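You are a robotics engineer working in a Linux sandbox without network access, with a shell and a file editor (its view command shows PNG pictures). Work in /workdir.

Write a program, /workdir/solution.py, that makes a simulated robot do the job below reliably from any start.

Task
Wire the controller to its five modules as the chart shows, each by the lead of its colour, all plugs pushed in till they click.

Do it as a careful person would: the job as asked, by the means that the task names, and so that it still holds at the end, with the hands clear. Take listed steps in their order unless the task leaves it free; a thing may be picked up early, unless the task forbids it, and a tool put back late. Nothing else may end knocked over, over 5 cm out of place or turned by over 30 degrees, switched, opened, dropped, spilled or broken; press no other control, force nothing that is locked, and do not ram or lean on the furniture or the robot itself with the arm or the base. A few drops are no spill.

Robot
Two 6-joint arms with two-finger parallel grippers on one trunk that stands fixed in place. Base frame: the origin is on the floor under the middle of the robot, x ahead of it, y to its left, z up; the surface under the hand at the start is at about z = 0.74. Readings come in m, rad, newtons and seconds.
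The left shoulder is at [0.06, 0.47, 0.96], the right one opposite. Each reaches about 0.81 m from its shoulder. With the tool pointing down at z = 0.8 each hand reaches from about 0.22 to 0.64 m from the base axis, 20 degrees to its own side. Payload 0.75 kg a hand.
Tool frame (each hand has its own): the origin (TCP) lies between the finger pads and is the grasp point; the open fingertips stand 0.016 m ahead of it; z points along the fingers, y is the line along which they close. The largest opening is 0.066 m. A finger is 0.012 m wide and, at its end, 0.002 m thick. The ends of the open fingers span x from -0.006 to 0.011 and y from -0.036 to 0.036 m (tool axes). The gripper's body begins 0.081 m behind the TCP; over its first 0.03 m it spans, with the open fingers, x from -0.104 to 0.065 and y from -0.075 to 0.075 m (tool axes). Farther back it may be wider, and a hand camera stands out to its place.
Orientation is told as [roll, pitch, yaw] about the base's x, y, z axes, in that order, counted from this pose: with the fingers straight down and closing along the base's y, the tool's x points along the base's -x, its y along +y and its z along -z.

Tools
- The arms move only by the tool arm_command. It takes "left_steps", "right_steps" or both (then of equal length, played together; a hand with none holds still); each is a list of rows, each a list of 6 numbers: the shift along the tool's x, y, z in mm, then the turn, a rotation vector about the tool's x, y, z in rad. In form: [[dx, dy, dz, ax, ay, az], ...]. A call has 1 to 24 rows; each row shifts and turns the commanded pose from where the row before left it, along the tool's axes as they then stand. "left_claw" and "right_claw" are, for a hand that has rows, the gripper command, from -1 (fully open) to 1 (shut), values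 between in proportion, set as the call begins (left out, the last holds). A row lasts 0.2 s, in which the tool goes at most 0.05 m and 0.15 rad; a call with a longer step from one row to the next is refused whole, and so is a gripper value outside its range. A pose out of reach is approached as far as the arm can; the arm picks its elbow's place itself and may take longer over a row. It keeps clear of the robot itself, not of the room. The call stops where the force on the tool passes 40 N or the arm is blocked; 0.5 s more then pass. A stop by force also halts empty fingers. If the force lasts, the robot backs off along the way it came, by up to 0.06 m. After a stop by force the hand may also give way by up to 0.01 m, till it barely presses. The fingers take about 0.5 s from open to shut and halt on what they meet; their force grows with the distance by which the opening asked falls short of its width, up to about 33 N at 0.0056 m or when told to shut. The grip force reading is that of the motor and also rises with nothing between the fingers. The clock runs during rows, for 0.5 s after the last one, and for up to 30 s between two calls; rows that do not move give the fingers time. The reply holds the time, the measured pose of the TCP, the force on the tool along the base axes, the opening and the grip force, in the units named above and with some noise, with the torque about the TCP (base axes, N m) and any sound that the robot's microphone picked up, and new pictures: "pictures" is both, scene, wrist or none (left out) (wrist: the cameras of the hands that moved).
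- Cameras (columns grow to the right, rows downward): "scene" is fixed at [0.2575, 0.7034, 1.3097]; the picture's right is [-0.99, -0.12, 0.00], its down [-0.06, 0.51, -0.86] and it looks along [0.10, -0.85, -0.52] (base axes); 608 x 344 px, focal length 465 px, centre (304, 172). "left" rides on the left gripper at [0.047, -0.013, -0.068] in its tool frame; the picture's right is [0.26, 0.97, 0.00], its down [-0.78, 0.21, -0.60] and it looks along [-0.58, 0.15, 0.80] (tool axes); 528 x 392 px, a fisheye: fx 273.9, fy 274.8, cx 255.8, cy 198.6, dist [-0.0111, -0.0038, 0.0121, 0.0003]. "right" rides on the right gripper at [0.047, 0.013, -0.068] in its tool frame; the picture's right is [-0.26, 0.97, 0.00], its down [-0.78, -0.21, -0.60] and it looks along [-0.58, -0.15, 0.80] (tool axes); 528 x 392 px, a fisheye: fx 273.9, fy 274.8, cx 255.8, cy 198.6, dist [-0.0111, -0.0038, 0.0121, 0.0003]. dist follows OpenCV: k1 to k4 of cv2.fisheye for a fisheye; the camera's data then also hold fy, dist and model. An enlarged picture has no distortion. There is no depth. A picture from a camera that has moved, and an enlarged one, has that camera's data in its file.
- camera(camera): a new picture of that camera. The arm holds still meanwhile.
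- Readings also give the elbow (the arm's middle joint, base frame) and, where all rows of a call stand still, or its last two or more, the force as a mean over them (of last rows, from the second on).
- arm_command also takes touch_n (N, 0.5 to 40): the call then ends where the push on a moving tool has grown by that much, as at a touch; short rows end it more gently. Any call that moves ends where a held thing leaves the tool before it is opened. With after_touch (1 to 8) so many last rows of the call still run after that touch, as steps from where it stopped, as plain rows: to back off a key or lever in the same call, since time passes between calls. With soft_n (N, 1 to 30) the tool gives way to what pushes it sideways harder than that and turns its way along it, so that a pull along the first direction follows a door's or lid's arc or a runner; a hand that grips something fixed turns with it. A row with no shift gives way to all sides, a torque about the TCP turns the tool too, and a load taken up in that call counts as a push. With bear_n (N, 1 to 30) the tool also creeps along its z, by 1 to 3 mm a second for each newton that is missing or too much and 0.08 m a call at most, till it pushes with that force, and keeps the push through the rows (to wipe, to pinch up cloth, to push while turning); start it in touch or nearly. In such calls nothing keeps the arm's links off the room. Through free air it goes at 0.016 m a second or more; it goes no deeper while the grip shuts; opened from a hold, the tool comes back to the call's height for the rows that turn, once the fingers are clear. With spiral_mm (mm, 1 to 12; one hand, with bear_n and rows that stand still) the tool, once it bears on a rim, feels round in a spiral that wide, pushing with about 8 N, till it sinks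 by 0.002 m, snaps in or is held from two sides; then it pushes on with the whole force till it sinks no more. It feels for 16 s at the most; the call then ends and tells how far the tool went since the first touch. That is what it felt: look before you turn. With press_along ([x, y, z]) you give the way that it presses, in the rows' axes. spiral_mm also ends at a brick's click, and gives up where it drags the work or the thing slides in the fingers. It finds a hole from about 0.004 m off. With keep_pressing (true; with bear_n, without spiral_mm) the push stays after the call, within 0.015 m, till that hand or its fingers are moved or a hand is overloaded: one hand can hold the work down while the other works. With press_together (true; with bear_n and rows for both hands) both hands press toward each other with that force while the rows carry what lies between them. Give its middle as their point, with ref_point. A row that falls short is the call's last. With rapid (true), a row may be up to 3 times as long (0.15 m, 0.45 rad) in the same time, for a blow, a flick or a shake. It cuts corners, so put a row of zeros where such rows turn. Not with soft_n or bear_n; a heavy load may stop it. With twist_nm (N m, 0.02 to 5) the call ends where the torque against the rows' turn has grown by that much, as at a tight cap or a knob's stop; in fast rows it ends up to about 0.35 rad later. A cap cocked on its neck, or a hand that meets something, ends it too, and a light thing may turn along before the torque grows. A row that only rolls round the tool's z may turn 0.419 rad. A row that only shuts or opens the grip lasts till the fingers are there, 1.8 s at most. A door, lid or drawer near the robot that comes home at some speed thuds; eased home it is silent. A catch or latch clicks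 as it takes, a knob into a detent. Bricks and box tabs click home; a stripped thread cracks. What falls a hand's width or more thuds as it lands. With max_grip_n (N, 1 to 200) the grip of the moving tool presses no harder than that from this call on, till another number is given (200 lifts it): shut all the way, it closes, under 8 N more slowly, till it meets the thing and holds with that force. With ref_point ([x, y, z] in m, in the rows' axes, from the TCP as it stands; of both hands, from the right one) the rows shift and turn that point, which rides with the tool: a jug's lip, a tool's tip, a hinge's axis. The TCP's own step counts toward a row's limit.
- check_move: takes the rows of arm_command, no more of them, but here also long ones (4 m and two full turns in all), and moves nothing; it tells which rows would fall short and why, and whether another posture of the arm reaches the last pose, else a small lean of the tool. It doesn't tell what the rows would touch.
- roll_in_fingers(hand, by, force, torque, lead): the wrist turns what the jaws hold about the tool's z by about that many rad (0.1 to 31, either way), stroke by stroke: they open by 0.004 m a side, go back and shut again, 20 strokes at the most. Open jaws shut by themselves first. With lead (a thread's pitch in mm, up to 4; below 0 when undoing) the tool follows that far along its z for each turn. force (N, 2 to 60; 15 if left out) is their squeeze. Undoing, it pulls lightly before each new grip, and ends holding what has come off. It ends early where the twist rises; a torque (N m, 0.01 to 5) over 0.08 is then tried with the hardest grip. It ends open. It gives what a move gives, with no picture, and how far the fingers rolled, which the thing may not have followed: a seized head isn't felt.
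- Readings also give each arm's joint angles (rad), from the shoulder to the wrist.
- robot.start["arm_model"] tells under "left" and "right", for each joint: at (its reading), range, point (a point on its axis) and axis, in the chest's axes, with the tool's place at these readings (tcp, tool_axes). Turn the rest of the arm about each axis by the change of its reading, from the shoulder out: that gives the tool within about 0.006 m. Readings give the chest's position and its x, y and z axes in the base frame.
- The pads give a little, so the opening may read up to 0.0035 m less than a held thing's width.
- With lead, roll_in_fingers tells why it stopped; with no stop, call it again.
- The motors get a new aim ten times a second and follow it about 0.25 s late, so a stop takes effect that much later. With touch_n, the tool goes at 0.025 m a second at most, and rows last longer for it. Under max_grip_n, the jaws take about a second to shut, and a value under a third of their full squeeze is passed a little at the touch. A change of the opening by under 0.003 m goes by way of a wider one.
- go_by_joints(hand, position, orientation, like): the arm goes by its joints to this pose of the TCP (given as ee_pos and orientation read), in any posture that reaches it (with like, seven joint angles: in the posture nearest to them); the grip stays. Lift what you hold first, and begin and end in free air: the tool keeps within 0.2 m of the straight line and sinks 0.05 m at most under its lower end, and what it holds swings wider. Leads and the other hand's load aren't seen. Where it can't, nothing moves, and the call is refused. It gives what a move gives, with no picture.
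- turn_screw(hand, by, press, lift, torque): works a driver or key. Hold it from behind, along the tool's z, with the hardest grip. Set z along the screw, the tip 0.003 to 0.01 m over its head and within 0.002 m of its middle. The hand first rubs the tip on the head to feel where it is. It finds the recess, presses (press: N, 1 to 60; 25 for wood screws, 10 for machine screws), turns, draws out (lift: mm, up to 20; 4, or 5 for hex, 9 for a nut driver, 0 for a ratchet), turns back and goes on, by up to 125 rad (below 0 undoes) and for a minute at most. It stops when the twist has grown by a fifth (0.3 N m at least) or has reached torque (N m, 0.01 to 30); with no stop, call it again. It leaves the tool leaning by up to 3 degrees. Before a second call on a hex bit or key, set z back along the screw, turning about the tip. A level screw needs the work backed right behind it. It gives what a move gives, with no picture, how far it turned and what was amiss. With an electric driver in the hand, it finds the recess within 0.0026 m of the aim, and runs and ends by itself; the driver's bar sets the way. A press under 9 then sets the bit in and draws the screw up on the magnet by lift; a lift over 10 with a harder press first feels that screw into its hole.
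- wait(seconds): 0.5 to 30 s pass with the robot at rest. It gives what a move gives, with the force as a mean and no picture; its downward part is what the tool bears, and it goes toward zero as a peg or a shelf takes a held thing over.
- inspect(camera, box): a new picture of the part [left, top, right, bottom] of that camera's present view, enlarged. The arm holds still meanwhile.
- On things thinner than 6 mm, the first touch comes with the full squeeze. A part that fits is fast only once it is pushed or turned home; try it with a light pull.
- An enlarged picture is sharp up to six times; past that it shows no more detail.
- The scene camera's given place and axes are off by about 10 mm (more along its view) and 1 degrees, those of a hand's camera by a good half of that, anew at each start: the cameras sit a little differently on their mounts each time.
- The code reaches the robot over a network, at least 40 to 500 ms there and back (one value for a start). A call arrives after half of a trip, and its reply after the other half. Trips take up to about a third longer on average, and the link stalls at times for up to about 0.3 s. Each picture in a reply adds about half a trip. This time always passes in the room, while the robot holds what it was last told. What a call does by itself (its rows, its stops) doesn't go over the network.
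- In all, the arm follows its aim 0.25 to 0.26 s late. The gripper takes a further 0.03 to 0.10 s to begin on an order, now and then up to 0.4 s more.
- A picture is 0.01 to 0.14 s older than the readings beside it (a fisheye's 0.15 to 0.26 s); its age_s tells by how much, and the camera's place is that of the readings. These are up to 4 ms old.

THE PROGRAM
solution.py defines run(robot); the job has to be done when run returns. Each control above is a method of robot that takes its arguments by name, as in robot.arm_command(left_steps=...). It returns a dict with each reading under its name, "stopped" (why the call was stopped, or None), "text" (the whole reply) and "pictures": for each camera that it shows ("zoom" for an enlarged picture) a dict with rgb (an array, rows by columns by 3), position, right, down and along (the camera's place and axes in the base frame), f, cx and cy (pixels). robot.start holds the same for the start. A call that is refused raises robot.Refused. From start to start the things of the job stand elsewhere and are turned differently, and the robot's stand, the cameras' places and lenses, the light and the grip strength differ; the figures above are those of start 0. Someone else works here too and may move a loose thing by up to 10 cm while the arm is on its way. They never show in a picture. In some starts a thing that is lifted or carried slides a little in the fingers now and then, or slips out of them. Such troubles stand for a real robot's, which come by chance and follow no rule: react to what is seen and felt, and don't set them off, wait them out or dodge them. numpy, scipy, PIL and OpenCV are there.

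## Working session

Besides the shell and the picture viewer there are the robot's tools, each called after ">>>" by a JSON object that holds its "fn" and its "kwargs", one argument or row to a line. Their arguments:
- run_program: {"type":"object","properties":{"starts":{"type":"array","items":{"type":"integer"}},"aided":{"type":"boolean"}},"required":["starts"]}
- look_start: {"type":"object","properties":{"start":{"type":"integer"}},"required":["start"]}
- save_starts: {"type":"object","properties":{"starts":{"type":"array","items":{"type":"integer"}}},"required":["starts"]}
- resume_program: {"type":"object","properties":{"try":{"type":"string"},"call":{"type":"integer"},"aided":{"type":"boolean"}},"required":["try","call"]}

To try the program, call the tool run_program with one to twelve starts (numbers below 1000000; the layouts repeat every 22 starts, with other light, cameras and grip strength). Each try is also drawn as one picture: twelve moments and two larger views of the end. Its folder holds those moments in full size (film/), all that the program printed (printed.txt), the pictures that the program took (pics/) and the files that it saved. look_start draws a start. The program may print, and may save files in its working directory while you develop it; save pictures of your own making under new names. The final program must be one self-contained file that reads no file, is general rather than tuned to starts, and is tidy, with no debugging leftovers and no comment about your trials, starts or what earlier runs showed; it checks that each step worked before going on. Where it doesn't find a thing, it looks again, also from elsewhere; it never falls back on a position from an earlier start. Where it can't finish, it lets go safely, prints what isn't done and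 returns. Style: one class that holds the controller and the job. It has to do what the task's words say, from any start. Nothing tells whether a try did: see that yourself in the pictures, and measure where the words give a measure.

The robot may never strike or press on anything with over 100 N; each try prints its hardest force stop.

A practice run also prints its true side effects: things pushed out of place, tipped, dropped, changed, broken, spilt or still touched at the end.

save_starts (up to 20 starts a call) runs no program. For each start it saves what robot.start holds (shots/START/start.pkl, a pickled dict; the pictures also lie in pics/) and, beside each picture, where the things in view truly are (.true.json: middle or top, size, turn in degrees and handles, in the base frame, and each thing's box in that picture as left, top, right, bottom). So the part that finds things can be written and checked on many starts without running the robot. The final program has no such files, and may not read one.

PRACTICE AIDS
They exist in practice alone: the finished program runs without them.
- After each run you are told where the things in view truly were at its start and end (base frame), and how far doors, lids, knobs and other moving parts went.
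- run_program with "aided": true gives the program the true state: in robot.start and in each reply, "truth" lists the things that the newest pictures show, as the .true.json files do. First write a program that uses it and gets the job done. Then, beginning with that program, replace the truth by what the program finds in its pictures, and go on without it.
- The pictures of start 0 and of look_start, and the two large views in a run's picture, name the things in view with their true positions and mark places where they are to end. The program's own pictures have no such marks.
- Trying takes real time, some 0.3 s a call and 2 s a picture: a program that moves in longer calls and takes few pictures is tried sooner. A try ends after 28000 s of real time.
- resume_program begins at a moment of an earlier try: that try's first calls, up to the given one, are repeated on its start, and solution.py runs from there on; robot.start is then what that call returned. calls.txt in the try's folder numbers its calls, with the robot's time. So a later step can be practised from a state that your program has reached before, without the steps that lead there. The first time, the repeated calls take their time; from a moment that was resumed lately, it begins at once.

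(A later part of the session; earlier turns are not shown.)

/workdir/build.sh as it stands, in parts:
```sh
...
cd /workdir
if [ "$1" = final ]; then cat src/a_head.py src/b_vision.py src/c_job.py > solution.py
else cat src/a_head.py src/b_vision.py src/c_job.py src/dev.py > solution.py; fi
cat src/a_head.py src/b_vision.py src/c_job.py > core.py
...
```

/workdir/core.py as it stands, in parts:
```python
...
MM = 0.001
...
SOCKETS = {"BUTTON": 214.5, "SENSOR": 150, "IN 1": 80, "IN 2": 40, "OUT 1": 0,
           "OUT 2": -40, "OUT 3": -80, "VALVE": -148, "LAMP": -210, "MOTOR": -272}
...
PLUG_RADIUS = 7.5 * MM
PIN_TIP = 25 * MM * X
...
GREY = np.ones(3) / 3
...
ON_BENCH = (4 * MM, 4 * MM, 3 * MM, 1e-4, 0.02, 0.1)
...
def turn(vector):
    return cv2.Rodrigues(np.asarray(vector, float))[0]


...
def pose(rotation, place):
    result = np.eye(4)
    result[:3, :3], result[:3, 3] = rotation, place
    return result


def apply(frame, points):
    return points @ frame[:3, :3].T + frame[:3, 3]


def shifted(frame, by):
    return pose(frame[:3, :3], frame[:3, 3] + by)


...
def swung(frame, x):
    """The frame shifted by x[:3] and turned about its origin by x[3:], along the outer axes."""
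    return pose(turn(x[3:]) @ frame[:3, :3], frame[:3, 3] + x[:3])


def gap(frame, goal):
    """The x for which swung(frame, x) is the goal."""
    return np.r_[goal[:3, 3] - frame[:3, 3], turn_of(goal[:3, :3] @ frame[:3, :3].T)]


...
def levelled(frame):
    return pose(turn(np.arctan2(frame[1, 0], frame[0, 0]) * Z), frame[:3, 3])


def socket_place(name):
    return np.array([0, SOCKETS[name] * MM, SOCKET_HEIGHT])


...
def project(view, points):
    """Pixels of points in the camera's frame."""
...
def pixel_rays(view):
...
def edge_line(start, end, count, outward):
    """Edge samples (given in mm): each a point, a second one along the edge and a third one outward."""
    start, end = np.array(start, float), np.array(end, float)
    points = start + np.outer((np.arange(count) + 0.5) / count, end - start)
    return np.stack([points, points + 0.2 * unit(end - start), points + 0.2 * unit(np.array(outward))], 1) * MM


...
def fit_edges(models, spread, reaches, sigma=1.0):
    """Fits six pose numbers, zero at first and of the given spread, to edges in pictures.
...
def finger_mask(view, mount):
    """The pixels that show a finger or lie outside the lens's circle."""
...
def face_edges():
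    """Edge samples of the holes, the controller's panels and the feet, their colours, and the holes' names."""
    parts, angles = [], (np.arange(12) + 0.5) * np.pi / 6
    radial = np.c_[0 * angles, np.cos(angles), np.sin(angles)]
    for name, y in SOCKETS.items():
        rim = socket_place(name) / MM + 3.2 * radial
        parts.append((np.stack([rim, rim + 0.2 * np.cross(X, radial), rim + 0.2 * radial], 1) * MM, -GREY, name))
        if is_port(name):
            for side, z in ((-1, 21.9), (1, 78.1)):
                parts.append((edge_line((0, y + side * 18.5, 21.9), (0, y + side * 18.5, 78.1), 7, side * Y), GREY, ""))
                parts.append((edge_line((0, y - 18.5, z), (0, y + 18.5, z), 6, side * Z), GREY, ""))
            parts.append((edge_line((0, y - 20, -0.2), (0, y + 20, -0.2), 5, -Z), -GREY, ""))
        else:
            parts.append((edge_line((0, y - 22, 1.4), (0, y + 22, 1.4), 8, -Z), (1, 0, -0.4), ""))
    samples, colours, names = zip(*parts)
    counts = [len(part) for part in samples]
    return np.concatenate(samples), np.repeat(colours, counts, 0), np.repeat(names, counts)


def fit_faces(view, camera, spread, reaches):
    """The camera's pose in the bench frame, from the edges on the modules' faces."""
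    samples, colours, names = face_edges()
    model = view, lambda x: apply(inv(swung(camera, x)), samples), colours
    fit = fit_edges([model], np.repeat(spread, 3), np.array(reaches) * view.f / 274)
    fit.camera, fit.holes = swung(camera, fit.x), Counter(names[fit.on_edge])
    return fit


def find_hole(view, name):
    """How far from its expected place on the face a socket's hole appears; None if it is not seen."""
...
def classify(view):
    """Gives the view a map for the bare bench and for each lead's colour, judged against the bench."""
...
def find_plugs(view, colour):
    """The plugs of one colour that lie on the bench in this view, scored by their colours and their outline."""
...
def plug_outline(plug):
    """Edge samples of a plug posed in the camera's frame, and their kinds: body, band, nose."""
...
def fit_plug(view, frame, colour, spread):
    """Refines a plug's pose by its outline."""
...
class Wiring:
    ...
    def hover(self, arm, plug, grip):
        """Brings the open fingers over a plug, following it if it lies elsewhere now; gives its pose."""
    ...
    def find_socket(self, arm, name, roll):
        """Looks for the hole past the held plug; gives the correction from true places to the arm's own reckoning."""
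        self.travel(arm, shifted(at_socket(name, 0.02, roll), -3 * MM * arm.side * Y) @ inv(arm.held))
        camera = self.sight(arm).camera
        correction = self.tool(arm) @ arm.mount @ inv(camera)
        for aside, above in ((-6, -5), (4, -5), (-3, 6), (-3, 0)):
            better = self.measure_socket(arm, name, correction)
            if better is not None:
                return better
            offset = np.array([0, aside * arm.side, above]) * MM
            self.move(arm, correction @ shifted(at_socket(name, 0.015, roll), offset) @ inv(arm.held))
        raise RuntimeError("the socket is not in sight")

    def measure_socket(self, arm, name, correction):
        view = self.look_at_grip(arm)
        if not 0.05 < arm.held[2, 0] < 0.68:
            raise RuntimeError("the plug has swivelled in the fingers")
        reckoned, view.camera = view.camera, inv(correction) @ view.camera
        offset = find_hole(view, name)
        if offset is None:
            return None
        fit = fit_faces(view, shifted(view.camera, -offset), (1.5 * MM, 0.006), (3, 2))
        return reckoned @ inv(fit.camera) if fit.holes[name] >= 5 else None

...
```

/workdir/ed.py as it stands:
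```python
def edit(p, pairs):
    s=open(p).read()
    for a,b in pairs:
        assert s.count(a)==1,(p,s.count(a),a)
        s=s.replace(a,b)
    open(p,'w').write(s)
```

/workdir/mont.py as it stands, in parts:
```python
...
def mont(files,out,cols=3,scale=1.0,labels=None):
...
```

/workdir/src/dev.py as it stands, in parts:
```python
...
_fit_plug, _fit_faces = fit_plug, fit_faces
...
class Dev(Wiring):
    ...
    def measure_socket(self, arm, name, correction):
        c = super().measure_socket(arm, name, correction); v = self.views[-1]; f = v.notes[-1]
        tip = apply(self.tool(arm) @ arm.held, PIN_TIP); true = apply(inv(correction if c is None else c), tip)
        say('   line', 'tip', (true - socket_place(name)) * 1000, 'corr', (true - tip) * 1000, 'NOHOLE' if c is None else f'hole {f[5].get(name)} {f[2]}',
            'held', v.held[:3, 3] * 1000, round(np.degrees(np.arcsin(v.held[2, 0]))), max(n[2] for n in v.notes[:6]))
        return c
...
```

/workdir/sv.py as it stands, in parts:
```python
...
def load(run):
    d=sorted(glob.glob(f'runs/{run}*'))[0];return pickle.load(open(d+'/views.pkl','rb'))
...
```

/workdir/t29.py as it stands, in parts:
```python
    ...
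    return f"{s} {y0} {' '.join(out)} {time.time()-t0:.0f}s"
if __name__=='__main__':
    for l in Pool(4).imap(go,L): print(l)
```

View /workdir/tmp/m.png

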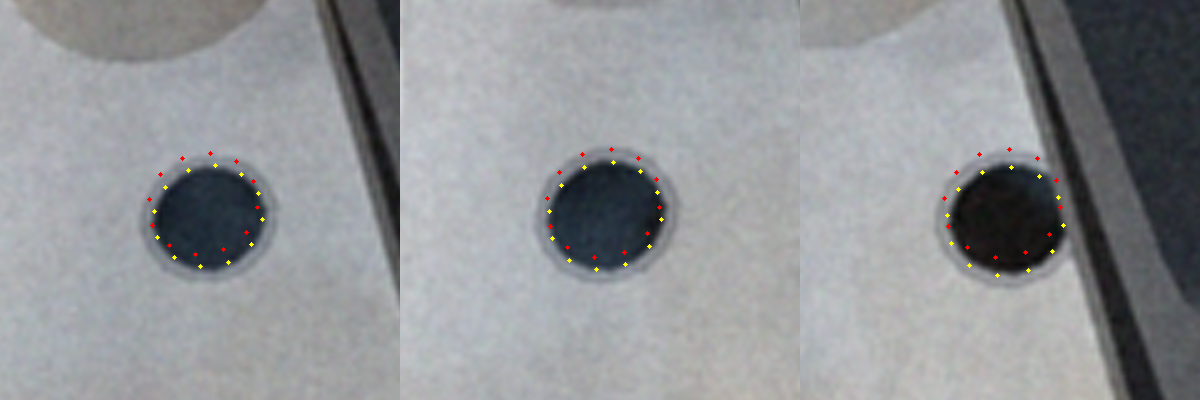

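```bash
cd /workdir && cat > t48.py <<'E'
import pickle,numpy as np,glob,re
np.set_printoptions(precision=2,suppress=True,linewidth=170)
import core
from core import *
from multiprocessing import Pool
def ff(view,camera,spread,reaches,name,k):
    samples,colours,names=face_edges();w=np.where(names==name,k,1)
    samples,colours,names=(np.repeat(a,w,0) for a in (samples,colours,names))
    model = view, lambda x: apply(inv(swung(camera, x)), samples), colours
    fit = fit_edges([model], np.repeat(spread, 3), np.array(reaches) * view.f / 274)
    fit.camera, fit.holes = swung(camera, fit.x), Counter(names[fit.on_edge]);fit.n=fit.holes[name]/k;fit.rest=fit.hits-fit.holes[name]
    return fit
def go(f):
    V,A=pickle.load(open(f,'rb'));R=[]
    for v in V:
        if 'measure_socket' not in v.tag or not hasattr(v,'held'): continue
        v.rgb=v.rgb.astype(np.float32);v.rays=pixel_rays(v);v.hidden=finger_mask(v,v.mount)
        plug=inv(v.mount)@v.held;cv2.fillConvexPoly(v.hidden,cv2.convexHull(project(v,plug_outline(plug)[0][:,0]).astype(np.int32)),1)
        tip=apply(v.camera@plug,PIN_TIP);name=min(SOCKETS,key=lambda n:norm(socket_place(n)-tip))
        off=find_hole(v,name)
        if off is None: continue
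        r=[]
        for k,s in ((1,1.5),(3,1.5),(3,2.5),(5,2.5)):
            fit=ff(v,shifted(v.camera,-off),(s*MM,0.006),(3,2),name,k);r.append(np.r_[fit.n,fit.rest,(apply(fit.camera@plug,PIN_TIP)-socket_place(name))*1000])
        R.append(r)
    return R
if __name__=='__main__':
    R=np.array(sum(Pool(4).map(go,glob.glob('runs/028_*/views.pkl')),[]));print(R.shape)
    for k in range(4):
        ok=(R[:,k,0]>=5);both=ok&(R[:,0,0]>=5);d=R[both,k,2:]-R[both,0,2:]
        print(ok.sum(),R[ok,k,:2].mean(0),d.mean(0),d.std(0),abs(d).max(0))
E
OMP_NUM_THREADS=1 python3 t48.py
```

```text
(292, 4, 5)
282 [11.02 11.21] [0. 0. 0.] [0. 0. 0.] [0. 0. 0.]
292 [11.06 10.15] [-0.05 -0.02 -0.01] [0.19 0.04 0.08] [1.23 0.35 0.36]
292 [11.06 10.82] [ 0.14 -0.01 -0.1 ] [0.39 0.06 0.21] [1.67 0.31 0.9 ]
292 [11.06 10.64] [ 0.13 -0.02 -0.1 ] [0.42 0.06 0.22] [1.66 0.33 0.93]
```

```bash
cd /workdir && python3 - <<'E'
from ed import edit
edit('src/b_vision.py',[
('''def fit_faces(view, camera, spread, reaches):
    """The camera's pose in the bench frame, from the edges on the modules' faces."""
    samples, colours, names = face_edges()
    model''','''def fit_faces(view, camera, spread, reaches, socket=""):
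    """The camera's pose in the bench frame, from the edges on the modules' faces; a named hole counts thrice."""
    edges = face_edges()
    samples, colours, names = (np.repeat(part, np.where(edges[2] == socket, 3, 1), 0) for part in edges)
    model'''),
('''    fit.camera, fit.holes = swung(camera, fit.x), Counter(names[fit.on_edge])
''','''    fit.camera, fit.hole_hits = swung(camera, fit.x), np.sum(names[fit.on_edge] == socket) / 3
'''),
('''    parts, angles = [], (np.arange(12) + 0.5) * np.pi / 6
''','''    parts, angles = [], (np.arange(12) + 0.5) * np.pi / 6
'''),
('''                parts.append((edge_line((0, y + side * 18.5, 21.9), (0, y + side * 18.5, 78.1), 7, side * Y), GREY, ""))
                parts.append((edge_line((0, y - 18.5, z), (0, y + 18.5, z), 6, side * Z), GREY, ""))
            parts.append((edge_line((0, y - 20, -0.2), (0, y + 20, -0.2), 5, -Z), -GREY, ""))
''','''                border = y + side * 18.5
                parts.append((edge_line((0, border, 21.9), (0, border, 78.1), 7, side * Y), GREY, "panel"))
                parts.append((edge_line((0, y - 18.5, z), (0, y + 18.5, z), 6, side * Z), GREY, "panel"))
            parts.append((edge_line((0, y - 20, -0.2), (0, y + 20, -0.2), 5, -Z), -GREY, "foot"))
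'''),
('''(1, 0, -0.4), ""))''','''(1, 0, -0.4), "foot"))'''),
('''their colours, and the holes' names."""''','''with their colours and names."""'''),
])
edit('src/c_job.py',[
('''        fit = fit_faces(view, shifted(view.camera, -offset), (1.5 * MM, 0.006), (3, 2))
        return reckoned @ inv(fit.camera) if fit.holes[name] >= 5 else None''','''        fit = fit_faces(view, shifted(view.camera, -offset), (2 * MM, 0.006), (3, 2), name)
        return reckoned @ inv(fit.camera) if fit.hole_hits >= 5 else None'''),
('if not 0.05 < arm.held[2, 0] < 0.68:','if not 0.17 < arm.held[2, 0] < 0.68:'),
])
edit('src/dev.py',[
('''def fit_faces(view, camera, spread, reaches):
    f = _fit_faces(view, camera, spread, reaches)
    view.notes.append(('faces', f.camera, f.hits, f.on_edge, f.share, dict(f.holes)))''','''def fit_faces(view, camera, spread, reaches, socket=""):
    f = _fit_faces(view, camera, spread, reaches, socket)
    e = face_edges()[2]; first = np.r_[0, np.cumsum(np.where(e == socket, 3, 1))[:-1]]
    view.notes.append(('faces', f.camera, f.hits, f.on_edge[first], f.share, f.hole_hits))'''),
("f'hole {f[5].get(name)} {f[2]}'","f'hole {f[5]:.0f} {f[2]}'"),
])
E
sh build.sh; cat > t49.py <<'E'
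# dataset of hover / 13 mm views
import pickle,numpy as np,glob
from core import *
D=[]
for f in sorted(glob.glob('runs/02[348]_*/views.pkl')):
    V,A=pickle.load(open(f,'rb'))
    for i,v in enumerate(V[:-1]):
        k=v.tag.split()[-1]
        if k=='hover' and v.notes:
            nxt=V[i+1]; near=nxt if nxt.tag.split()[-1] in('pick','take_hold') else None
            after=V[i+2] if near is not None and i+2<len(V) else None
            D.append(Record(run=f.split('/')[1][:3]+'_'+f.split('/')[1][9:],n=i+1,hover=v,near=near,colour=v.notes[0][5],held=getattr(after,'held',None)))
pickle.dump(D,open('tmp/hover.pkl','wb'));print(len(D))
E
python3 t49.py; cat mv.py | head -30
```

```text
426
# python3 mv.py 024_start81:81,82 024_start82:82,83 [cols] [scale]
import sys,mont,numpy as np
from sv import *
ims,tags=[],[];rest=[a for a in sys.argv[1:] if ':' not in a]
for a in sys.argv[1:]:
    if ':' not in a: continue
    run,ns=a.split(':');V=pickle.load(open(f'runs/{run}/views.pkl','rb'))[0]
    for t in ns.split(','):
        b=t.split('-')
        for n in range(int(b[0]),int(b[-1])+1): ims.append(np.ascontiguousarray(draw(V[n-1])[::-1,::-1]));tags.append(run[9:]+' '+V[n-1].tag)
mont.mont(ims,'tmp/m.png',int(rest[0]) if rest else 5,float(rest[1]) if rest[1:] else 0.55,tags)
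```

```bash
cd /workdir && cat > t50.py <<'E'
import pickle,numpy as np,sys,mont
np.set_printoptions(precision=1,suppress=True,linewidth=170)
from core import *
from multiprocessing import Pool
D=pickle.load(open('tmp/hover.pkl','rb'))
def prep(v):
    v=Record(**v.__dict__);v.rgb=v.rgb.astype(np.float32);v.rays=pixel_rays(v);v.hidden=finger_mask(v,v.mount);return v
def propped(frame,pitch,eye):
    height=max(PLUG_RADIUS*np.cos(pitch)+15*MM*abs(np.sin(pitch)),PIN_TIP[0]*np.sin(pitch)+2*MM)
    place=eye+(frame[:3,3]-eye)*(eye[2]-height)/(eye[2]-frame[2,3])
    return pose(levelled(frame)[:3,:3]@turn(pitch*Y),place)
SP=(4*MM,4*MM,3*MM,1e-4,0.1,0.1)
def multi(v,frame,colour):
    eye=v.camera[:3,3]
    return [fit_plug(v,propped(shifted(frame,a*MM*frame[:3,0]),p,eye),colour,SP) for p in (-0.25,0.25,0.5,0.75) for a in (-6,0,6)]
def pitch(f): return -np.degrees(np.arcsin(f[2,0]))
def go(i):
    d=D[i];v=prep(d.hover);classify(v);P=find_plugs(v,d.colour)
    if not P: return None
    tool=v.camera@inv(v.mount);p=min(P,key=lambda p:norm(p.frame[:2,3]-apply(tool,np.array([0,0,0.016]))[:2]))
    f0=fit_plug(v,p.frame,d.colour,ON_BENCH);F=multi(v,p.frame,d.colour);b=max(F,key=lambda f:f.hits)
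    return i,f0,b
if __name__=='__main__':
    R=[r for r in Pool(4).map(go,range(len(D))) if r];pickle.dump(R,open('tmp/pitch.pkl','wb'))
    ims,tags=[],[]
    for i,f0,b in R:
        d=D[i]
        if b.hits>f0.hits+2 or f0.hits<30:
            ht=None if d.held is None else round(np.degrees(np.arcsin(d.held[2,0]))-np.degrees(np.arcsin((inv(d.hover.camera@inv(d.hover.mount))@levelled(f0.frame))[2,0])))
            print(d.run,d.n,d.colour,'level',f0.hits,'best',b.hits,round(b.share,2),'pitch',round(pitch(b.frame)),gap(f0.frame,b.frame)[:3]*1000,'held-tilt',ht)
E
OMP_NUM_THREADS=1 python3 t50.py
```

```text
023_1 30 white level 45 best 51 0.96 pitch 11 [-2.7 -0.1  3. ] held-tilt None
023_12 58 red level 44 best 52 0.98 pitch 11 [-2.1  1.3  2.8] held-tilt 5
023_13 50 red level 40 best 52 0.98 pitch 12 [-3.7  0.8  3.8] held-tilt 3
023_2 22 red level 47 best 53 1.0 pitch 7 [-1.8  0.4  1.7] held-tilt 2
024_66 197 white level 43 best 48 0.91 pitch 9 [1.1 0.4 1.5] held-tilt 1
024_69 18 white level 45 best 52 0.98 pitch 10 [-1.8 -1.3  2.4] held-tilt 0
024_70 116 yellow level 14 best 20 0.38 pitch 29 [9.4 1.6 7.1] held-tilt None
024_70 117 yellow level 17 best 16 0.3 pitch -13 [ 0.3 -7.   3.5] held-tilt None
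024_70 118 yellow level 9 best 16 0.3 pitch -15 [-2.4 -2.2  3.2] held-tilt None
024_70 123 yellow level 25 best 31 0.58 pitch 26 [5.8 2.5 7.4] held-tilt None
024_70 128 yellow level 27 best 48 0.91 pitch 28 [5.5 3.4 9.2] held-tilt None
024_70 133 yellow level 25 best 48 0.91 pitch 27 [5.6 3.3 8.3] held-tilt None
024_70 164 yellow level 27 best 46 0.87 pitch 19 [-4.6  3.9  7.1] held-tilt None
024_70 165 yellow level 28 best 47 0.89 pitch 23 [-5.9  1.4  7.2] held-tilt 17
024_72 62 red level 45 best 48 0.91 pitch 11 [-0.9  1.3  1.8] held-tilt None
024_76 49 white level 44 best 51 0.96 pitch 15 [-0.4  1.1  1.2] held-tilt 13
024_76 56 white level 39 best 51 0.96 pitch 15 [-2.3  2.4  3.8] held-tilt 12
024_79 49 white level 19 best 37 0.7 pitch 31 [-4.5  2.5  6.8] held-tilt None
024_79 96 red level 27 best 53 1.0 pitch -13 [-4.1  3.9  6.5] held-tilt None
024_79 123 yellow level 32 best 49 0.92 pitch 17 [-0.3  4.4  5.1] held-tilt 13
024_81 107 yellow level 40 best 50 0.94 pitch 14 [-2.   2.2  3.4] held-tilt 14
024_82 108 yellow level 28 best 41 0.77 pitch 24 [-4.2  0.3  5.5] held-tilt -1
024_83 63 white level 17 best 14 0.26 pitch 42 [ 9.4 -7.4 12.1] held-tilt None
024_83 74 white level 14 best 17 0.35 pitch 14 [-1.1  2.5  2.4] held-tilt None
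024_83 179 yellow level 26 best 28 0.53 pitch 44 [-1.2  3.4 12.8] held-tilt None
024_85 108 white level 19 best 21 0.4 pitch 12 [-1.2 -3.4  3.1] held-tilt None
024_85 114 white level 22 best 19 0.36 pitch 13 [-1.2 -3.1  2.6] held-tilt None
024_85 125 white level 20 best 22 0.42 pitch 13 [-1.6 -2.4  3.4] held-tilt None
024_85 126 white level 17 best 24 0.45 pitch 12 [-1.2 -0.5  1.4] held-tilt None
024_85 127 white level 21 best 23 0.43 pitch 13 [-2.1 -3.4  4.3] held-tilt None
024_85 197 white level 45 best 53 1.0 pitch 10 [-0.7  2.6  2.9] held-tilt 4
024_85 242 yellow level 40 best 46 0.87 pitch 14 [-3.4 -0.2  3.8] held-tilt 13
024_87 41 white level 45 best 52 0.98 pitch 9 [-1.7  1.1  2.1] held-tilt 3
024_87 81 red level 44 best 52 0.98 pitch 10 [-1.2  1.6  2.2] held-tilt 5
028_100 132 yellow level 20 best 23 0.43 pitch 11 [-1.6  0.   1.5] held-tilt None
028_102 41 white level 28 best 46 0.87 pitch 16 [-1.5 -0.5  1.9] held-tilt 14
028_102 119 white level 14 best 42 0.79 pitch 20 [ 2.5 -0.8  4.7] held-tilt None
028_102 136 white level 29 best 41 0.77 pitch 25 [0.1 7.  8.4] held-tilt None
028_102 143 white level 46 best 49 0.92 pitch 8 [-1.5 -2.2  2.4] held-tilt None
028_102 153 white level 29 best 48 0.91 pitch 14 [-0.9 -1.5  1.9] held-tilt 13
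028_102 163 white level 42 best 49 0.92 pitch 12 [-0.  -0.   0.2] held-tilt 2
028_106 84 red level 45 best 53 1.0 pitch 10 [-1.3  1.4  2.1] held-tilt 4
028_106 107 yellow level 45 best 49 0.92 pitch 10 [-1.1  1.3  1.9] held-tilt 1
028_88 29 white level 24 best 37 0.7 pitch 43 [-2.5  5.6  9.4] held-tilt None
028_88 36 white level 22 best 49 0.92 pitch 31 [-3.6  4.7  4.2] held-tilt None
028_88 43 white level 22 best 47 0.89 pitch 31 [-3.3  1.5  5.6] held-tilt None
028_88 48 white level 21 best 44 0.83 pitch 31 [-4.8  2.   6.8] held-tilt None
028_88 81 white level 18 best 23 0.43 pitch 14 [-2.6 -1.8  3.9] held-tilt None
028_88 82 white level 17 best 37 0.7 pitch 31 [0.4 3.7 9.8] held-tilt None
028_88 96 white level 45 best 49 0.92 pitch 9 [-0.4  1.3  1.4] held-tilt 3
028_88 107 white level 41 best 48 0.91 pitch 9 [-1.6  1.   2. ] held-tilt None
028_88 114 white level 28 best 47 0.89 pitch 31 [-3.   2.1  5.6] held-tilt None
028_88 121 white level 18 best 22 0.42 pitch 15 [-0.7 -0.4  1.3] held-tilt None
028_88 126 white level 23 best 42 0.79 pitch 31 [-4.2  2.   6.5] held-tilt None
028_88 169 white level 46 best 49 0.92 pitch 8 [1.4 0.4 1.7] held-tilt 1
028_88 209 red level 20 best 47 0.89 pitch 26 [-4.5  3.3  5.1] held-tilt None
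028_88 210 red level 22 best 23 0.43 pitch 13 [-2.6  0.2  3.1] held-tilt 1
028_88 231 yellow level 33 best 51 0.96 pitch 16 [-3.1  2.6  4.7] held-tilt 1
028_88 256 yellow level 45 best 53 1.0 pitch 9 [-1.5  1.4  2.2] held-tilt None
028_88 262 black level 31 best 35 0.66 pitch 28 [-6.1  4.7  9.7] held-tilt None
028_90 116 red level 17 best 20 0.38 pitch 13 [2.2 8.7 1.3] held-tilt None
028_90 121 red level 13 best 18 0.34 pitch -15 [-0.1  0.1  3.2] held-tilt None
028_90 122 red level 23 best 38 0.86 pitch 14 [ 0.7 -0.5 -0.2] held-tilt None
028_90 123 red level 34 best 51 0.96 pitch 16 [-2.8  3.6  5.1] held-tilt 13
028_90 133 yellow level 18 best 35 0.66 pitch 26 [-0.1 -0.7  6.2] held-tilt None
028_93 84 yellow level 16 best 18 0.34 pitch -16 [-2.4  0.3  1.2] held-tilt None
028_93 85 yellow level 17 best 21 0.4 pitch 12 [-2.9  4.5  4.7] held-tilt None
028_93 98 yellow level 19 best 48 0.91 pitch 29 [ 1.8  2.  10.3] held-tilt None
028_95 135 red level 45 best 51 0.96 pitch 9 [-1.2  1.4  2. ] held-tilt 3
028_96 90 yellow level 49 best 52 0.98 pitch 9 [0.  1.8 2.1] held-tilt 2
028_97 62 red level 31 best 49 0.92 pitch 23 [0.6 2.4 3.6] held-tilt None
028_97 63 red level 30 best 51 0.96 pitch 20 [-0.5  3.7  5.3] held-tilt 15
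028_99 30 white level 14 best 28 0.53 pitch 42 [-2.7  1.9 13.7] held-tilt None
028_99 37 white level 24 best 41 0.77 pitch 31 [-1.   4.   5.4] held-tilt None
028_99 42 white level 22 best 43 0.81 pitch 31 [-1.5  1.8  3.9] held-tilt None
028_99 128 red level 10 best 29 0.55 pitch 45 [ 9.1  0.7 11.3] held-tilt None
028_99 129 red level 22 best 22 0.42 pitch -10 [1.  4.2 2.7] held-tilt None
028_99 130 red level 18 best 45 0.85 pitch 28 [2.4 0.8 4.4] held-tilt None
028_99 137 red level 23 best 26 0.49 pitch 12 [ 0.6 -1.7  2.1] held-tilt None
028_99 142 red level 22 best 24 0.45 pitch 11 [ 0.  -2.5  1.8] held-tilt None
028_99 147 red level 25 best 49 0.92 pitch 25 [2.4 0.7 3.3] held-tilt None
028_99 180 red level 30 best 48 0.91 pitch 17 [-4.1  2.2  4.9] held-tilt 16
```

```bash
cd /workdir && cat > t51.py <<'E'
from t50 import *
R=pickle.load(open('tmp/pitch.pkl','rb'));ims,tags=[],[]
def ov(v,fits):
    im=np.uint8(np.clip(v.rgb*1.3,0,255)).copy()
    for f,c in fits:
        p=project(v,plug_outline(inv(v.camera)@f.frame)[0][:,0])
        for u,o in zip(p,f.on_edge): cv2.circle(im,tuple(np.int32(u)),2,c if o else (255,0,255),-1)
    return np.ascontiguousarray(im[::-1,::-1])
if __name__=='__main__':
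  for i,f0,b in R:
    d=D[i]
    if max(b.hits,f0.hits)<32: ims.append(ov(d.hover,[(b,(0,255,0))]));tags.append(f'{d.run} {d.n} {b.hits}')
  mont.mont(ims,'tmp/m.png',6,0.5,tags)
E
python3 t51.py
```

```text
(no output)
```

View /workdir/tmp/m.png

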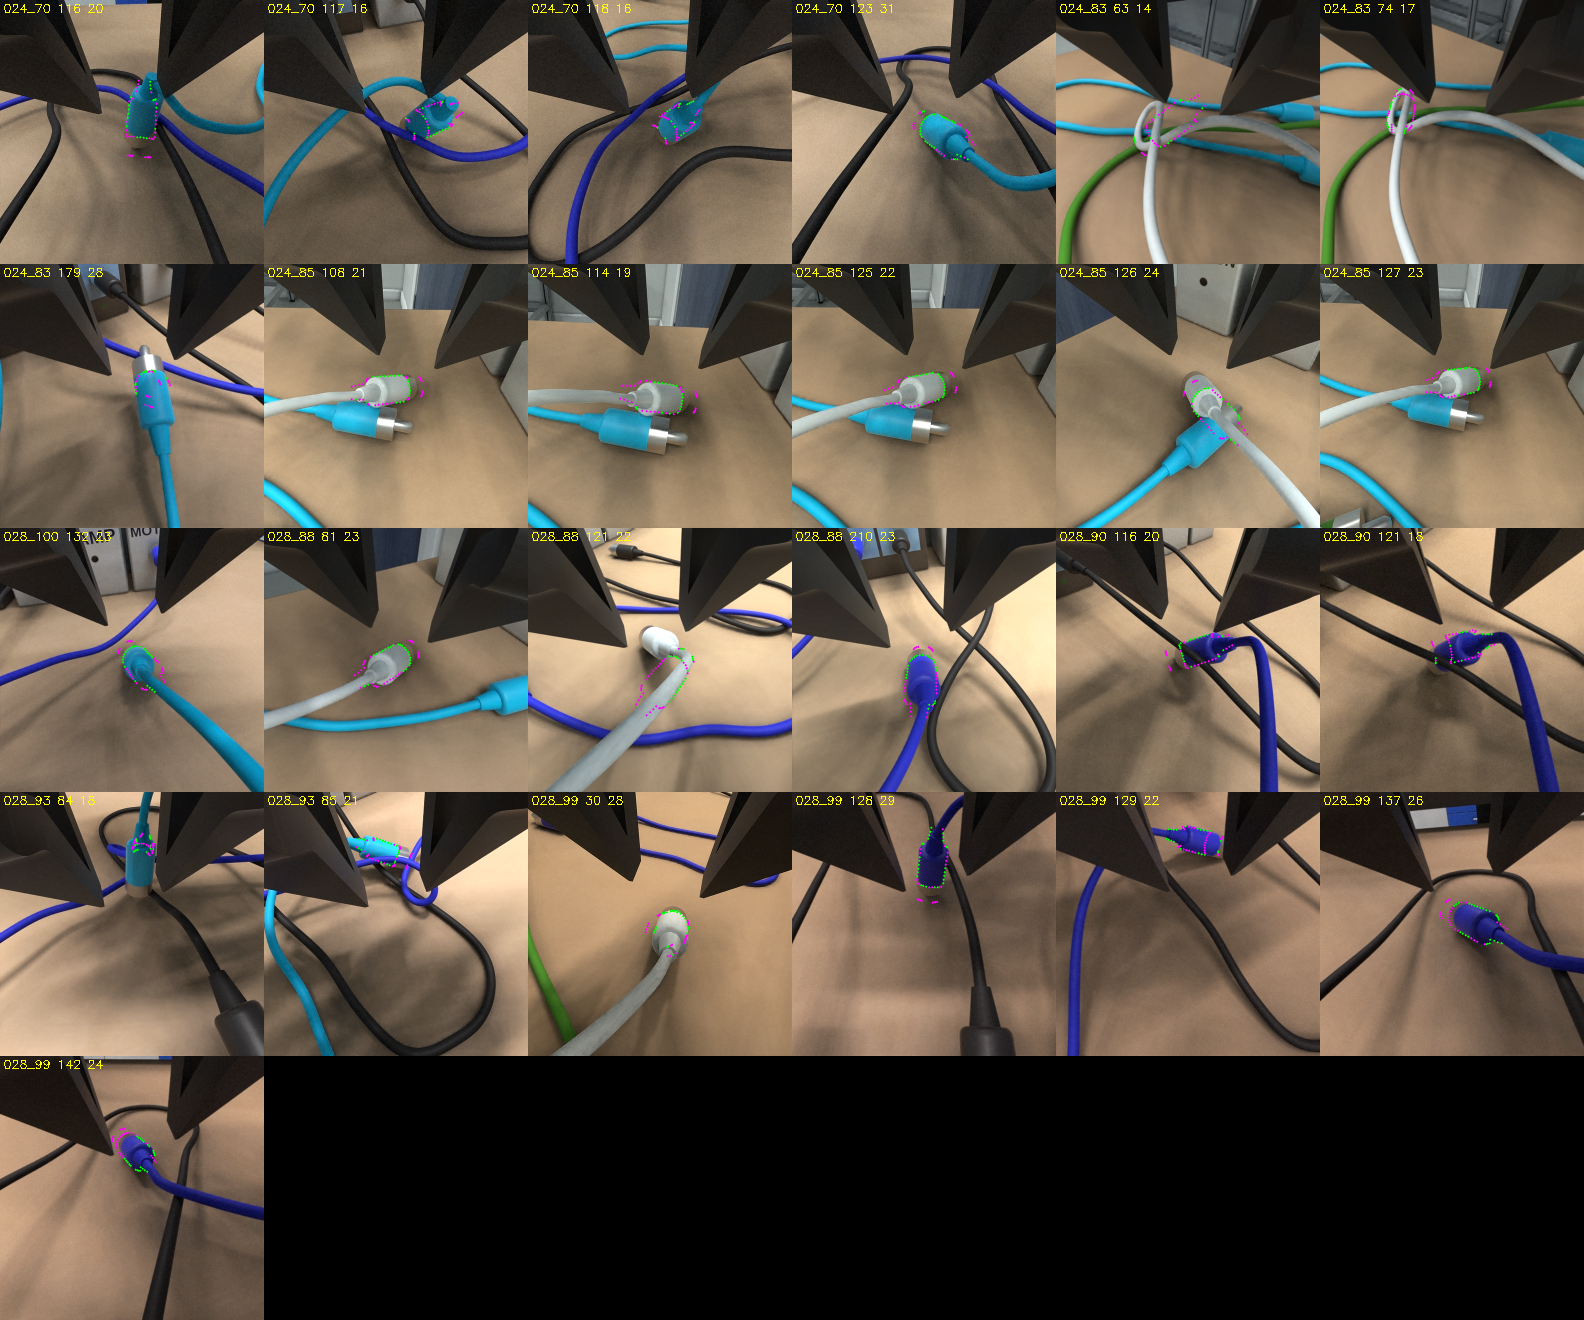

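```bash
cd /workdir && wc -l src/*.py && cat src/a_head.py
```

```text
  296 src/a_head.py
  378 src/b_vision.py
  654 src/c_job.py
  151 src/dev.py
 1479 total
"""Wires the controller to its five modules, one lead after the other.

Everything is measured with the wrist cameras, in the bench frame: its origin is
on the bench below socket OUT 1, x points into the modules' faces, y left, z up.
A plug's frame has its origin at the plug's middle and x toward the pin.
"""
import contextlib
import itertools
from collections import Counter
from types import SimpleNamespace as Record

import cv2
import numpy as np
from numpy.linalg import inv, norm
from scipy.linalg import block_diag
from scipy.spatial import ConvexHull
from scipy.spatial.transform import Rotation

MM = 0.001
X, Y, Z = np.eye(3)

# The wiring chart: each lead's right and left socket.
CHART = {"green": ("IN 2", "BUTTON"), "white": ("IN 1", "SENSOR"), "black": ("VALVE", "OUT 3"),
         "red": ("MOTOR", "OUT 2"), "yellow": ("LAMP", "OUT 1")}
# Shapes of the parts. Sockets are given by their y in mm.
SOCKETS = {"BUTTON": 214.5, "SENSOR": 150, "IN 1": 80, "IN 2": 40, "OUT 1": 0,
           "OUT 2": -40, "OUT 3": -80, "VALVE": -148, "LAMP": -210, "MOTOR": -272}
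SOCKET_HEIGHT = 40 * MM
PLUG_RADIUS = 7.5 * MM
PIN_TIP = 25 * MM * X
PIN_LENGTH = 10 * MM
PLUG_LINE = np.outer(np.linspace(-25, 25, 6), X * MM)
# How each lead's colour differs from the bench, and the direction of plain brightness (red, green, blue).
PAINT = {"green": (0.55, 1.15, 0.35), "white": (2.0, 1.6, 1.35), "black": (-1, -1, -1),
         "yellow": (2.1, 1.3, 0.25), "red": (1.9, 0.4, 0.3)}
GREY = np.ones(3) / 3

# The arms: joints in use, their stiffness (N m per rad), and the spread of their
# errors (six joint offsets, the tool's offset, the base's place in the bench frame).
JOINTS = [0, 1, 3, 4, 5, 6]
STIFFNESS = np.array([45, 260, 230, 80, 40, 10])
EASY_POSTURE = np.array([0.8, 0.5, 1.6, 0, 1.0, 0.8])
ERROR_GUESS = np.r_[np.zeros(9), -0.52, -0.05, -0.74]
ERROR_SPREAD = np.r_[0.015, 0.012, 0.014, 0.045, 0.03, 0.04, [0.003] * 3, 0.01, 0.2, 0.005]
AIM_SCATTER = np.repeat([0.7 * MM, 0.003], 3)
FULL_OPENING = 0.066
FINGERS_DOWN = np.diag([-1.0, 1.0, -1.0])

# Moves: a row that stands still, and the lengths of rows.
STILL = [0] * 6
FAST, STEADY, SLOW = 45 * MM, 20 * MM, 4 * MM
CARRY_HEIGHT, HANGING_HEIGHT = 0.09, 0.51
# The hand's way down with a hanging lead: how far back, which part of the way aside, how high.
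DESCENT = ((0, 0, HANGING_HEIGHT), (0, 0, 0.41), (0.1, 0, 0.37), (0.2, 0, 0.29), (0.26, 0.1, 0.2), (0.18, 0.7, 0.14))
HOVER, STANDOFF = 0.038, 4 * MM
# The steps of a push: the force in N, and how many mm the pin has to be in before that force is used.
PUSHES = ((3, -4), (6, -2), (9, -1), (13, 1), (16, 2.5), (19, 3), (22, 3.5), (25, 4), (28, 4))
HOME_FORCE = 11
MOST_STEPS, PRESS_TRIES = 100, 3
# Grips: the fingers' opening, their places along a plug, and their tilts in degrees from best to worst.
GRIP_OPENING = 0.025
BODY, CONE = -3.5 * MM, -23 * MM
TILTS = (20, 28, 16, 36, 8, 45, 0, -15, -30)

# The y of the places from which the bench is surveyed.
STATIONS = (0.19, 0.04, -0.11, -0.26)
# How far a plug may be from where it is expected (shifts and turns about its own axes).
ON_BENCH = (4 * MM, 4 * MM, 3 * MM, 1e-4, 0.02, 0.1)
IN_SOCKET = (4 * MM, 1 * MM, 1 * MM, 1e-4, 0.02, 0.02)
IN_HAND = (4 * MM, 1 * MM, 3 * MM, 1e-4, 0.08, 0.015)
# The parts of a wrist picture that are enlarged: below the hovering fingers, and between them.
HOVER_BOX = [135, 15, 385, 265]
GRIP_BOX = [150, 55, 390, 295]
# Cells of the top view of the bench.
CELL = 2 * MM
CELLS = np.stack(np.meshgrid(np.arange(-0.33, -0.004, CELL), np.arange(-0.36, 0.3, CELL), [0],
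                             indexing="ij"), -1)[:, :, 0]
# Places and headings in which a plug may be laid down.
SPOT_GRID = np.stack(np.meshgrid(np.arange(-0.24, -0.06, 0.01), np.arange(-0.3, 0.255, 0.01),
                                 np.radians(np.arange(-90, 91, 15))), -1).reshape(-1, 3)
SPOTS, SPOT_YAWS = SPOT_GRID * [1, 1, 0], SPOT_GRID[:, 2]
SPOT_AXES = np.outer(np.cos(SPOT_YAWS), X) + np.outer(np.sin(SPOT_YAWS), Y)


# ---------------------------------------------------------------- geometry

def unit(v):
    return v / (norm(v, axis=-1, keepdims=True) + 1e-12)


def ramp(v, low, high):
    return np.clip((v - low) / (high - low), 0, 1)


def turn(vector):
    return cv2.Rodrigues(np.asarray(vector, float))[0]


def turn_of(rotation):
    return Rotation.from_matrix(rotation).as_rotvec()


def pose(rotation, place):
    result = np.eye(4)
    result[:3, :3], result[:3, 3] = rotation, place
    return result


def apply(frame, points):
    return points @ frame[:3, :3].T + frame[:3, 3]


def shifted(frame, by):
    return pose(frame[:3, :3], frame[:3, 3] + by)


def nudged(frame, x):
    """The frame shifted by x[:3] and turned by x[3:], along its own axes."""
    return frame @ pose(turn(x[3:]), x[:3])


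def swung(frame, x):
    """The frame shifted by x[:3] and turned about its origin by x[3:], along the outer axes."""
    return pose(turn(x[3:]) @ frame[:3, :3], frame[:3, 3] + x[:3])


def gap(frame, goal):
    """The x for which swung(frame, x) is the goal."""
    return np.r_[goal[:3, 3] - frame[:3, 3], turn_of(goal[:3, :3] @ frame[:3, :3].T)]


def tilted(degrees):
    """The tool's axes with the fingers tilted forward from straight down."""
    return turn(-np.radians(degrees) * Y) @ FINGERS_DOWN


def lying(x, y, yaw):
    return pose(turn(yaw * Z), [x, y, PLUG_RADIUS])


def levelled(frame):
    return pose(turn(np.arctan2(frame[1, 0], frame[0, 0]) * Z), frame[:3, 3])


def socket_place(name):
    return np.array([0, SOCKETS[name] * MM, SOCKET_HEIGHT])


def at_socket(name, standoff, roll=0.0):
    """A plug in line with a socket, the tip of its pin that far from the face."""
    return pose(turn(roll * X), socket_place(name) - PIN_TIP - standoff * X)


def in_loop(colour, points):
    """Whether any of the points lie at or inside the loop in which this lead will lie when it is in."""
    right, left = (SOCKETS[name] * MM for name in CHART[colour])
    aside = abs(points[..., 1] - (left + right) / 2)
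    behind = -points[..., 0] - 0.215 + 0.22 * (left - right)
    outside = np.max([aside - (left - right) / 2, behind, 0.77 * (aside - 0.02) + 0.64 * behind], 0)
    return np.any(outside < 0.012 + 0.014 * ramp(points[..., 0], -0.07, -0.04), -1)


def grip_frame(tilt, along=BODY):
    """The plug in the tool's frame, with the fingertips at that place along it and a little below its axis."""
    return inv(pose(tilted(tilt), np.array([along, 0, -3.8 * MM]) - tilted(tilt) @ [3 * MM, 0, 16 * MM]))


def hand_is_clear(tool, sockets):
    """Whether the open hand keeps off the robot's stand, the modules, the chart and the plugs in these sockets."""
    w = GRIP_OPENING / 2 / MM
    half = np.array([(-2, w, 16), (8, w + 2, 16), (-13, w + 3, -14), (-4, w + 15, -14), (14, w + 15, -14),
                     (-19, w + 5, -32), (-10, w + 25, -32), (-26, w + 6, -50), (-15, w + 38, -50),
                     (20, w + 38, -50), (-30, 75, -81), (30, 75, -81), (-104, 25, -81), (70, 35, -60)])
    corners = apply(tool, np.stack([half, half * [1, -1, 1]], 1) * MM)
    x, y, z = corners.reshape(-1, 3).T
    modules = (abs(y + 0.03) < 0.285) & ((x > -0.003) & (z < 0.09) | (x > 0.01) & (z < 0.108) | (x > 0.072))
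    if np.any(modules | (x < -0.348)):
        return False
    sides = ConvexHull(corners[:10].reshape(-1, 3)).equations
    plugs = np.reshape([socket_place(name) - out * MM * X for name in sockets for out in (5, 15, 25)], (-1, 3))
    return np.all((plugs @ sides[:, :3].T + sides[:, 3]).max(1) > PLUG_RADIUS + 2 * MM)


# ---------------------------------------------------------------- kinematics

def make_arm(name, model, chest):
    return Record(name=name, side=1 if name == "left" else -1, at=np.array(model["at"])[JOINTS],
                  limits=np.array(model["range"])[JOINTS], points=np.array(model["point"])[JOINTS] + chest,
                  axes=unit(np.array(model["axis"])[JOINTS]),
                  tool=pose(Rotation.from_matrix(np.array(model["tool_axes"]).T).as_matrix(), model["tcp"] + chest),
                  errors=ERROR_GUESS.copy(), sightings=[], mount=nominal_mount(name), balance=np.ones(3),
                  lag=np.zeros(12), lag_covariance=np.eye(12) * 1e-6,
                  opening=FULL_OPENING, resting=False, plug=None, held=None)


def forward(arm, q, errors=np.zeros(12)):
    """The tool's pose and Jacobian: as read in the base frame or, with the arm's errors, in the bench frame."""
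    frame, points, axes = pose(np.eye(3), errors[9:]), [], []
    for point, axis, angle in zip(arm.points, arm.axes, q + errors[:6] - arm.at):
        points.append(apply(frame, point))
        axes.append(frame[:3, :3] @ axis)
        rotation = turn(axis * angle)
        frame = frame @ pose(rotation, point - rotation @ point)
    frame = frame @ arm.tool @ pose(np.eye(3), errors[6:9])
    return frame, np.vstack([np.cross(axes, frame[:3, 3] - points).T, np.transpose(axes)])


def inverse(arm, goal, q, errors=np.zeros(12)):
    """The joint angles near q that come closest to the goal, and what is left of the way."""
    for _ in range(40):
        frame, jacobian = forward(arm, q, errors)
        miss = gap(frame, goal)
        if norm(miss) < 2e-5:
            break
        step = jacobian.T @ np.linalg.solve(jacobian @ jacobian.T + 1e-4 * np.eye(6), miss)
        q = q + step * min(1, 0.4 / abs(step).max())
    return q, norm(miss)


def posture(arm, goal, bend=0.65):
    """Joint angles for a tool pose in the bench frame; None near a limit or with elbow or wrist too straight."""
    q, miss = inverse(arm, goal, EASY_POSTURE, arm.errors)
    q[5] = (q[5] + np.pi) % (2 * np.pi) - np.pi
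    within = np.all((q > arm.limits[:, 0] + 0.06) & (q < arm.limits[:, 1] - 0.06))
    return q if miss < 1e-3 and within and q[2] > bend and q[4] > 0.2 else None


def aloft(arm, place):
    """A tool pose at a high place, with the fingers turned and tilted outward as far as needed; or None."""
    outward = np.arctan2(*(place - arm.points[0] - arm.errors[9:])[1::-1])
    least = int(20 + 80 * max(place[2] - 0.1, 0))
    poses = (pose(turn(part * outward * Z) @ tilted(tilt), place)
             for part in (0.3, 0.6, 1) for tilt in range(least, least + 35, 8))
    return next((tool for tool in poses if posture(arm, tool, 0.4) is not None), None)


def across(arm, y):
    """How far this y lies beyond the robot's middle, on the other arm's side."""
    return arm.side * (arm.errors[10] - y)


def under_hand(arm, landing):
    """The place on the bench over which the hand has to be for the hanging plug to come down on the landing."""
    outward = np.arctan2(*(landing[:3, 3] - arm.points[0] - arm.errors[9:])[1::-1])
    return landing[:3, 3] * [1, 1, 0] + 0.065 * turn(0.3 * outward * Z)[:, 0]


def overreach(arm, centres, axes, grip):
    """Roughly how far beyond the arm's reach plugs with these centres and axes lie."""
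    return norm((centres - 0.2 * grip[2, 0] * axes - arm.points[0] - arm.errors[9:])[:, :2], axis=1) - 0.57


def friction(arm, q):
    """How far each joint sags, and how far its command must lead beyond that for it to turn (rad)."""
    reach = norm((forward(arm, q)[0][:3, 3] - arm.points[0])[:2])
    return (np.array([0, -41.5 * reach, -8.5, -2, 0, 0]) / 1000 + arm.lag[:6],
            np.array([5.0, 23 * reach, 12.5 * reach, 2, 1.3, 3.7]) / 1000 + arm.lag[6:])


def refine_friction(arm, sense):
    """One Kalman step on sag and friction, after a free move in which the joints turned in this sense."""
    sag, band = friction(arm, arm.q)
    scatter = np.linalg.pinv(forward(arm, arm.q)[1], 0.005) * AIM_SCATTER
    noise = scatter @ scatter.T + np.diag(0.25 * band) ** 2
    covariance = arm.lag_covariance + block_diag(0.1 * noise, np.diag(0.015 * band) ** 2)
    effect = np.c_[np.eye(6), np.diag(sense)]
    gain = covariance @ effect.T @ inv(effect @ covariance @ effect.T + noise + np.diag(band * (sense == 0)) ** 2)
    arm.lag = 0.985 * arm.lag + gain @ np.clip(arm.aim - arm.q - sag - sense * band, -0.015, 0.015)
    arm.lag_covariance = covariance - gain @ effect @ covariance


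def rows_between(arm, start, end, pace=FAST):
    """Rows no longer than pace for a straight way between two postures, turning as the joints do."""
    first, last = forward(arm, start)[0], forward(arm, end)[0]
    for count in itertools.count(int(norm(gap(first, last)[:3]) / pace) + 1):
        frames = [pose(forward(arm, start + (end - start) * k)[0][:3, :3], first[:3, 3] * (1 - k) + last[:3, 3] * k)
                  for k in np.linspace(0, 1, count + 1)]
        steps = [inv(a) @ b for a, b in zip(frames, frames[1:])]
        rows = np.array([np.r_[step[:3, 3] / MM, turn_of(step[:3, :3])] for step in steps])
        if norm(rows[:, 3:], axis=1).max() < min(0.14, 15 * pace):
            return rows.tolist()


def estimate_errors(arm):
    """The arm's errors that best explain where its camera was seen to be."""
    errors = arm.errors.copy()
    for _ in range(3):
        normal, right = np.diag(ERROR_SPREAD ** -2.0), (ERROR_GUESS - errors) / ERROR_SPREAD ** 2
        for q, camera, covariance in arm.sightings:
            tool, jacobian = forward(arm, q, errors)
            jacobian[:3] += np.cross(jacobian[3:].T, tool[:3, :3] @ arm.mount[:3, 3]).T
            jacobian = np.c_[jacobian, np.r_[np.c_[tool[:3, :3], np.eye(3)], np.zeros((3, 6))]]
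            weighted = jacobian.T @ inv(covariance + np.diag([1 * MM] * 3 + [0.007] * 3) ** 2)
            normal, right = normal + weighted @ jacobian, right + weighted @ gap(tool @ arm.mount, camera)
        errors += np.linalg.solve(normal, right)
    return errors
```

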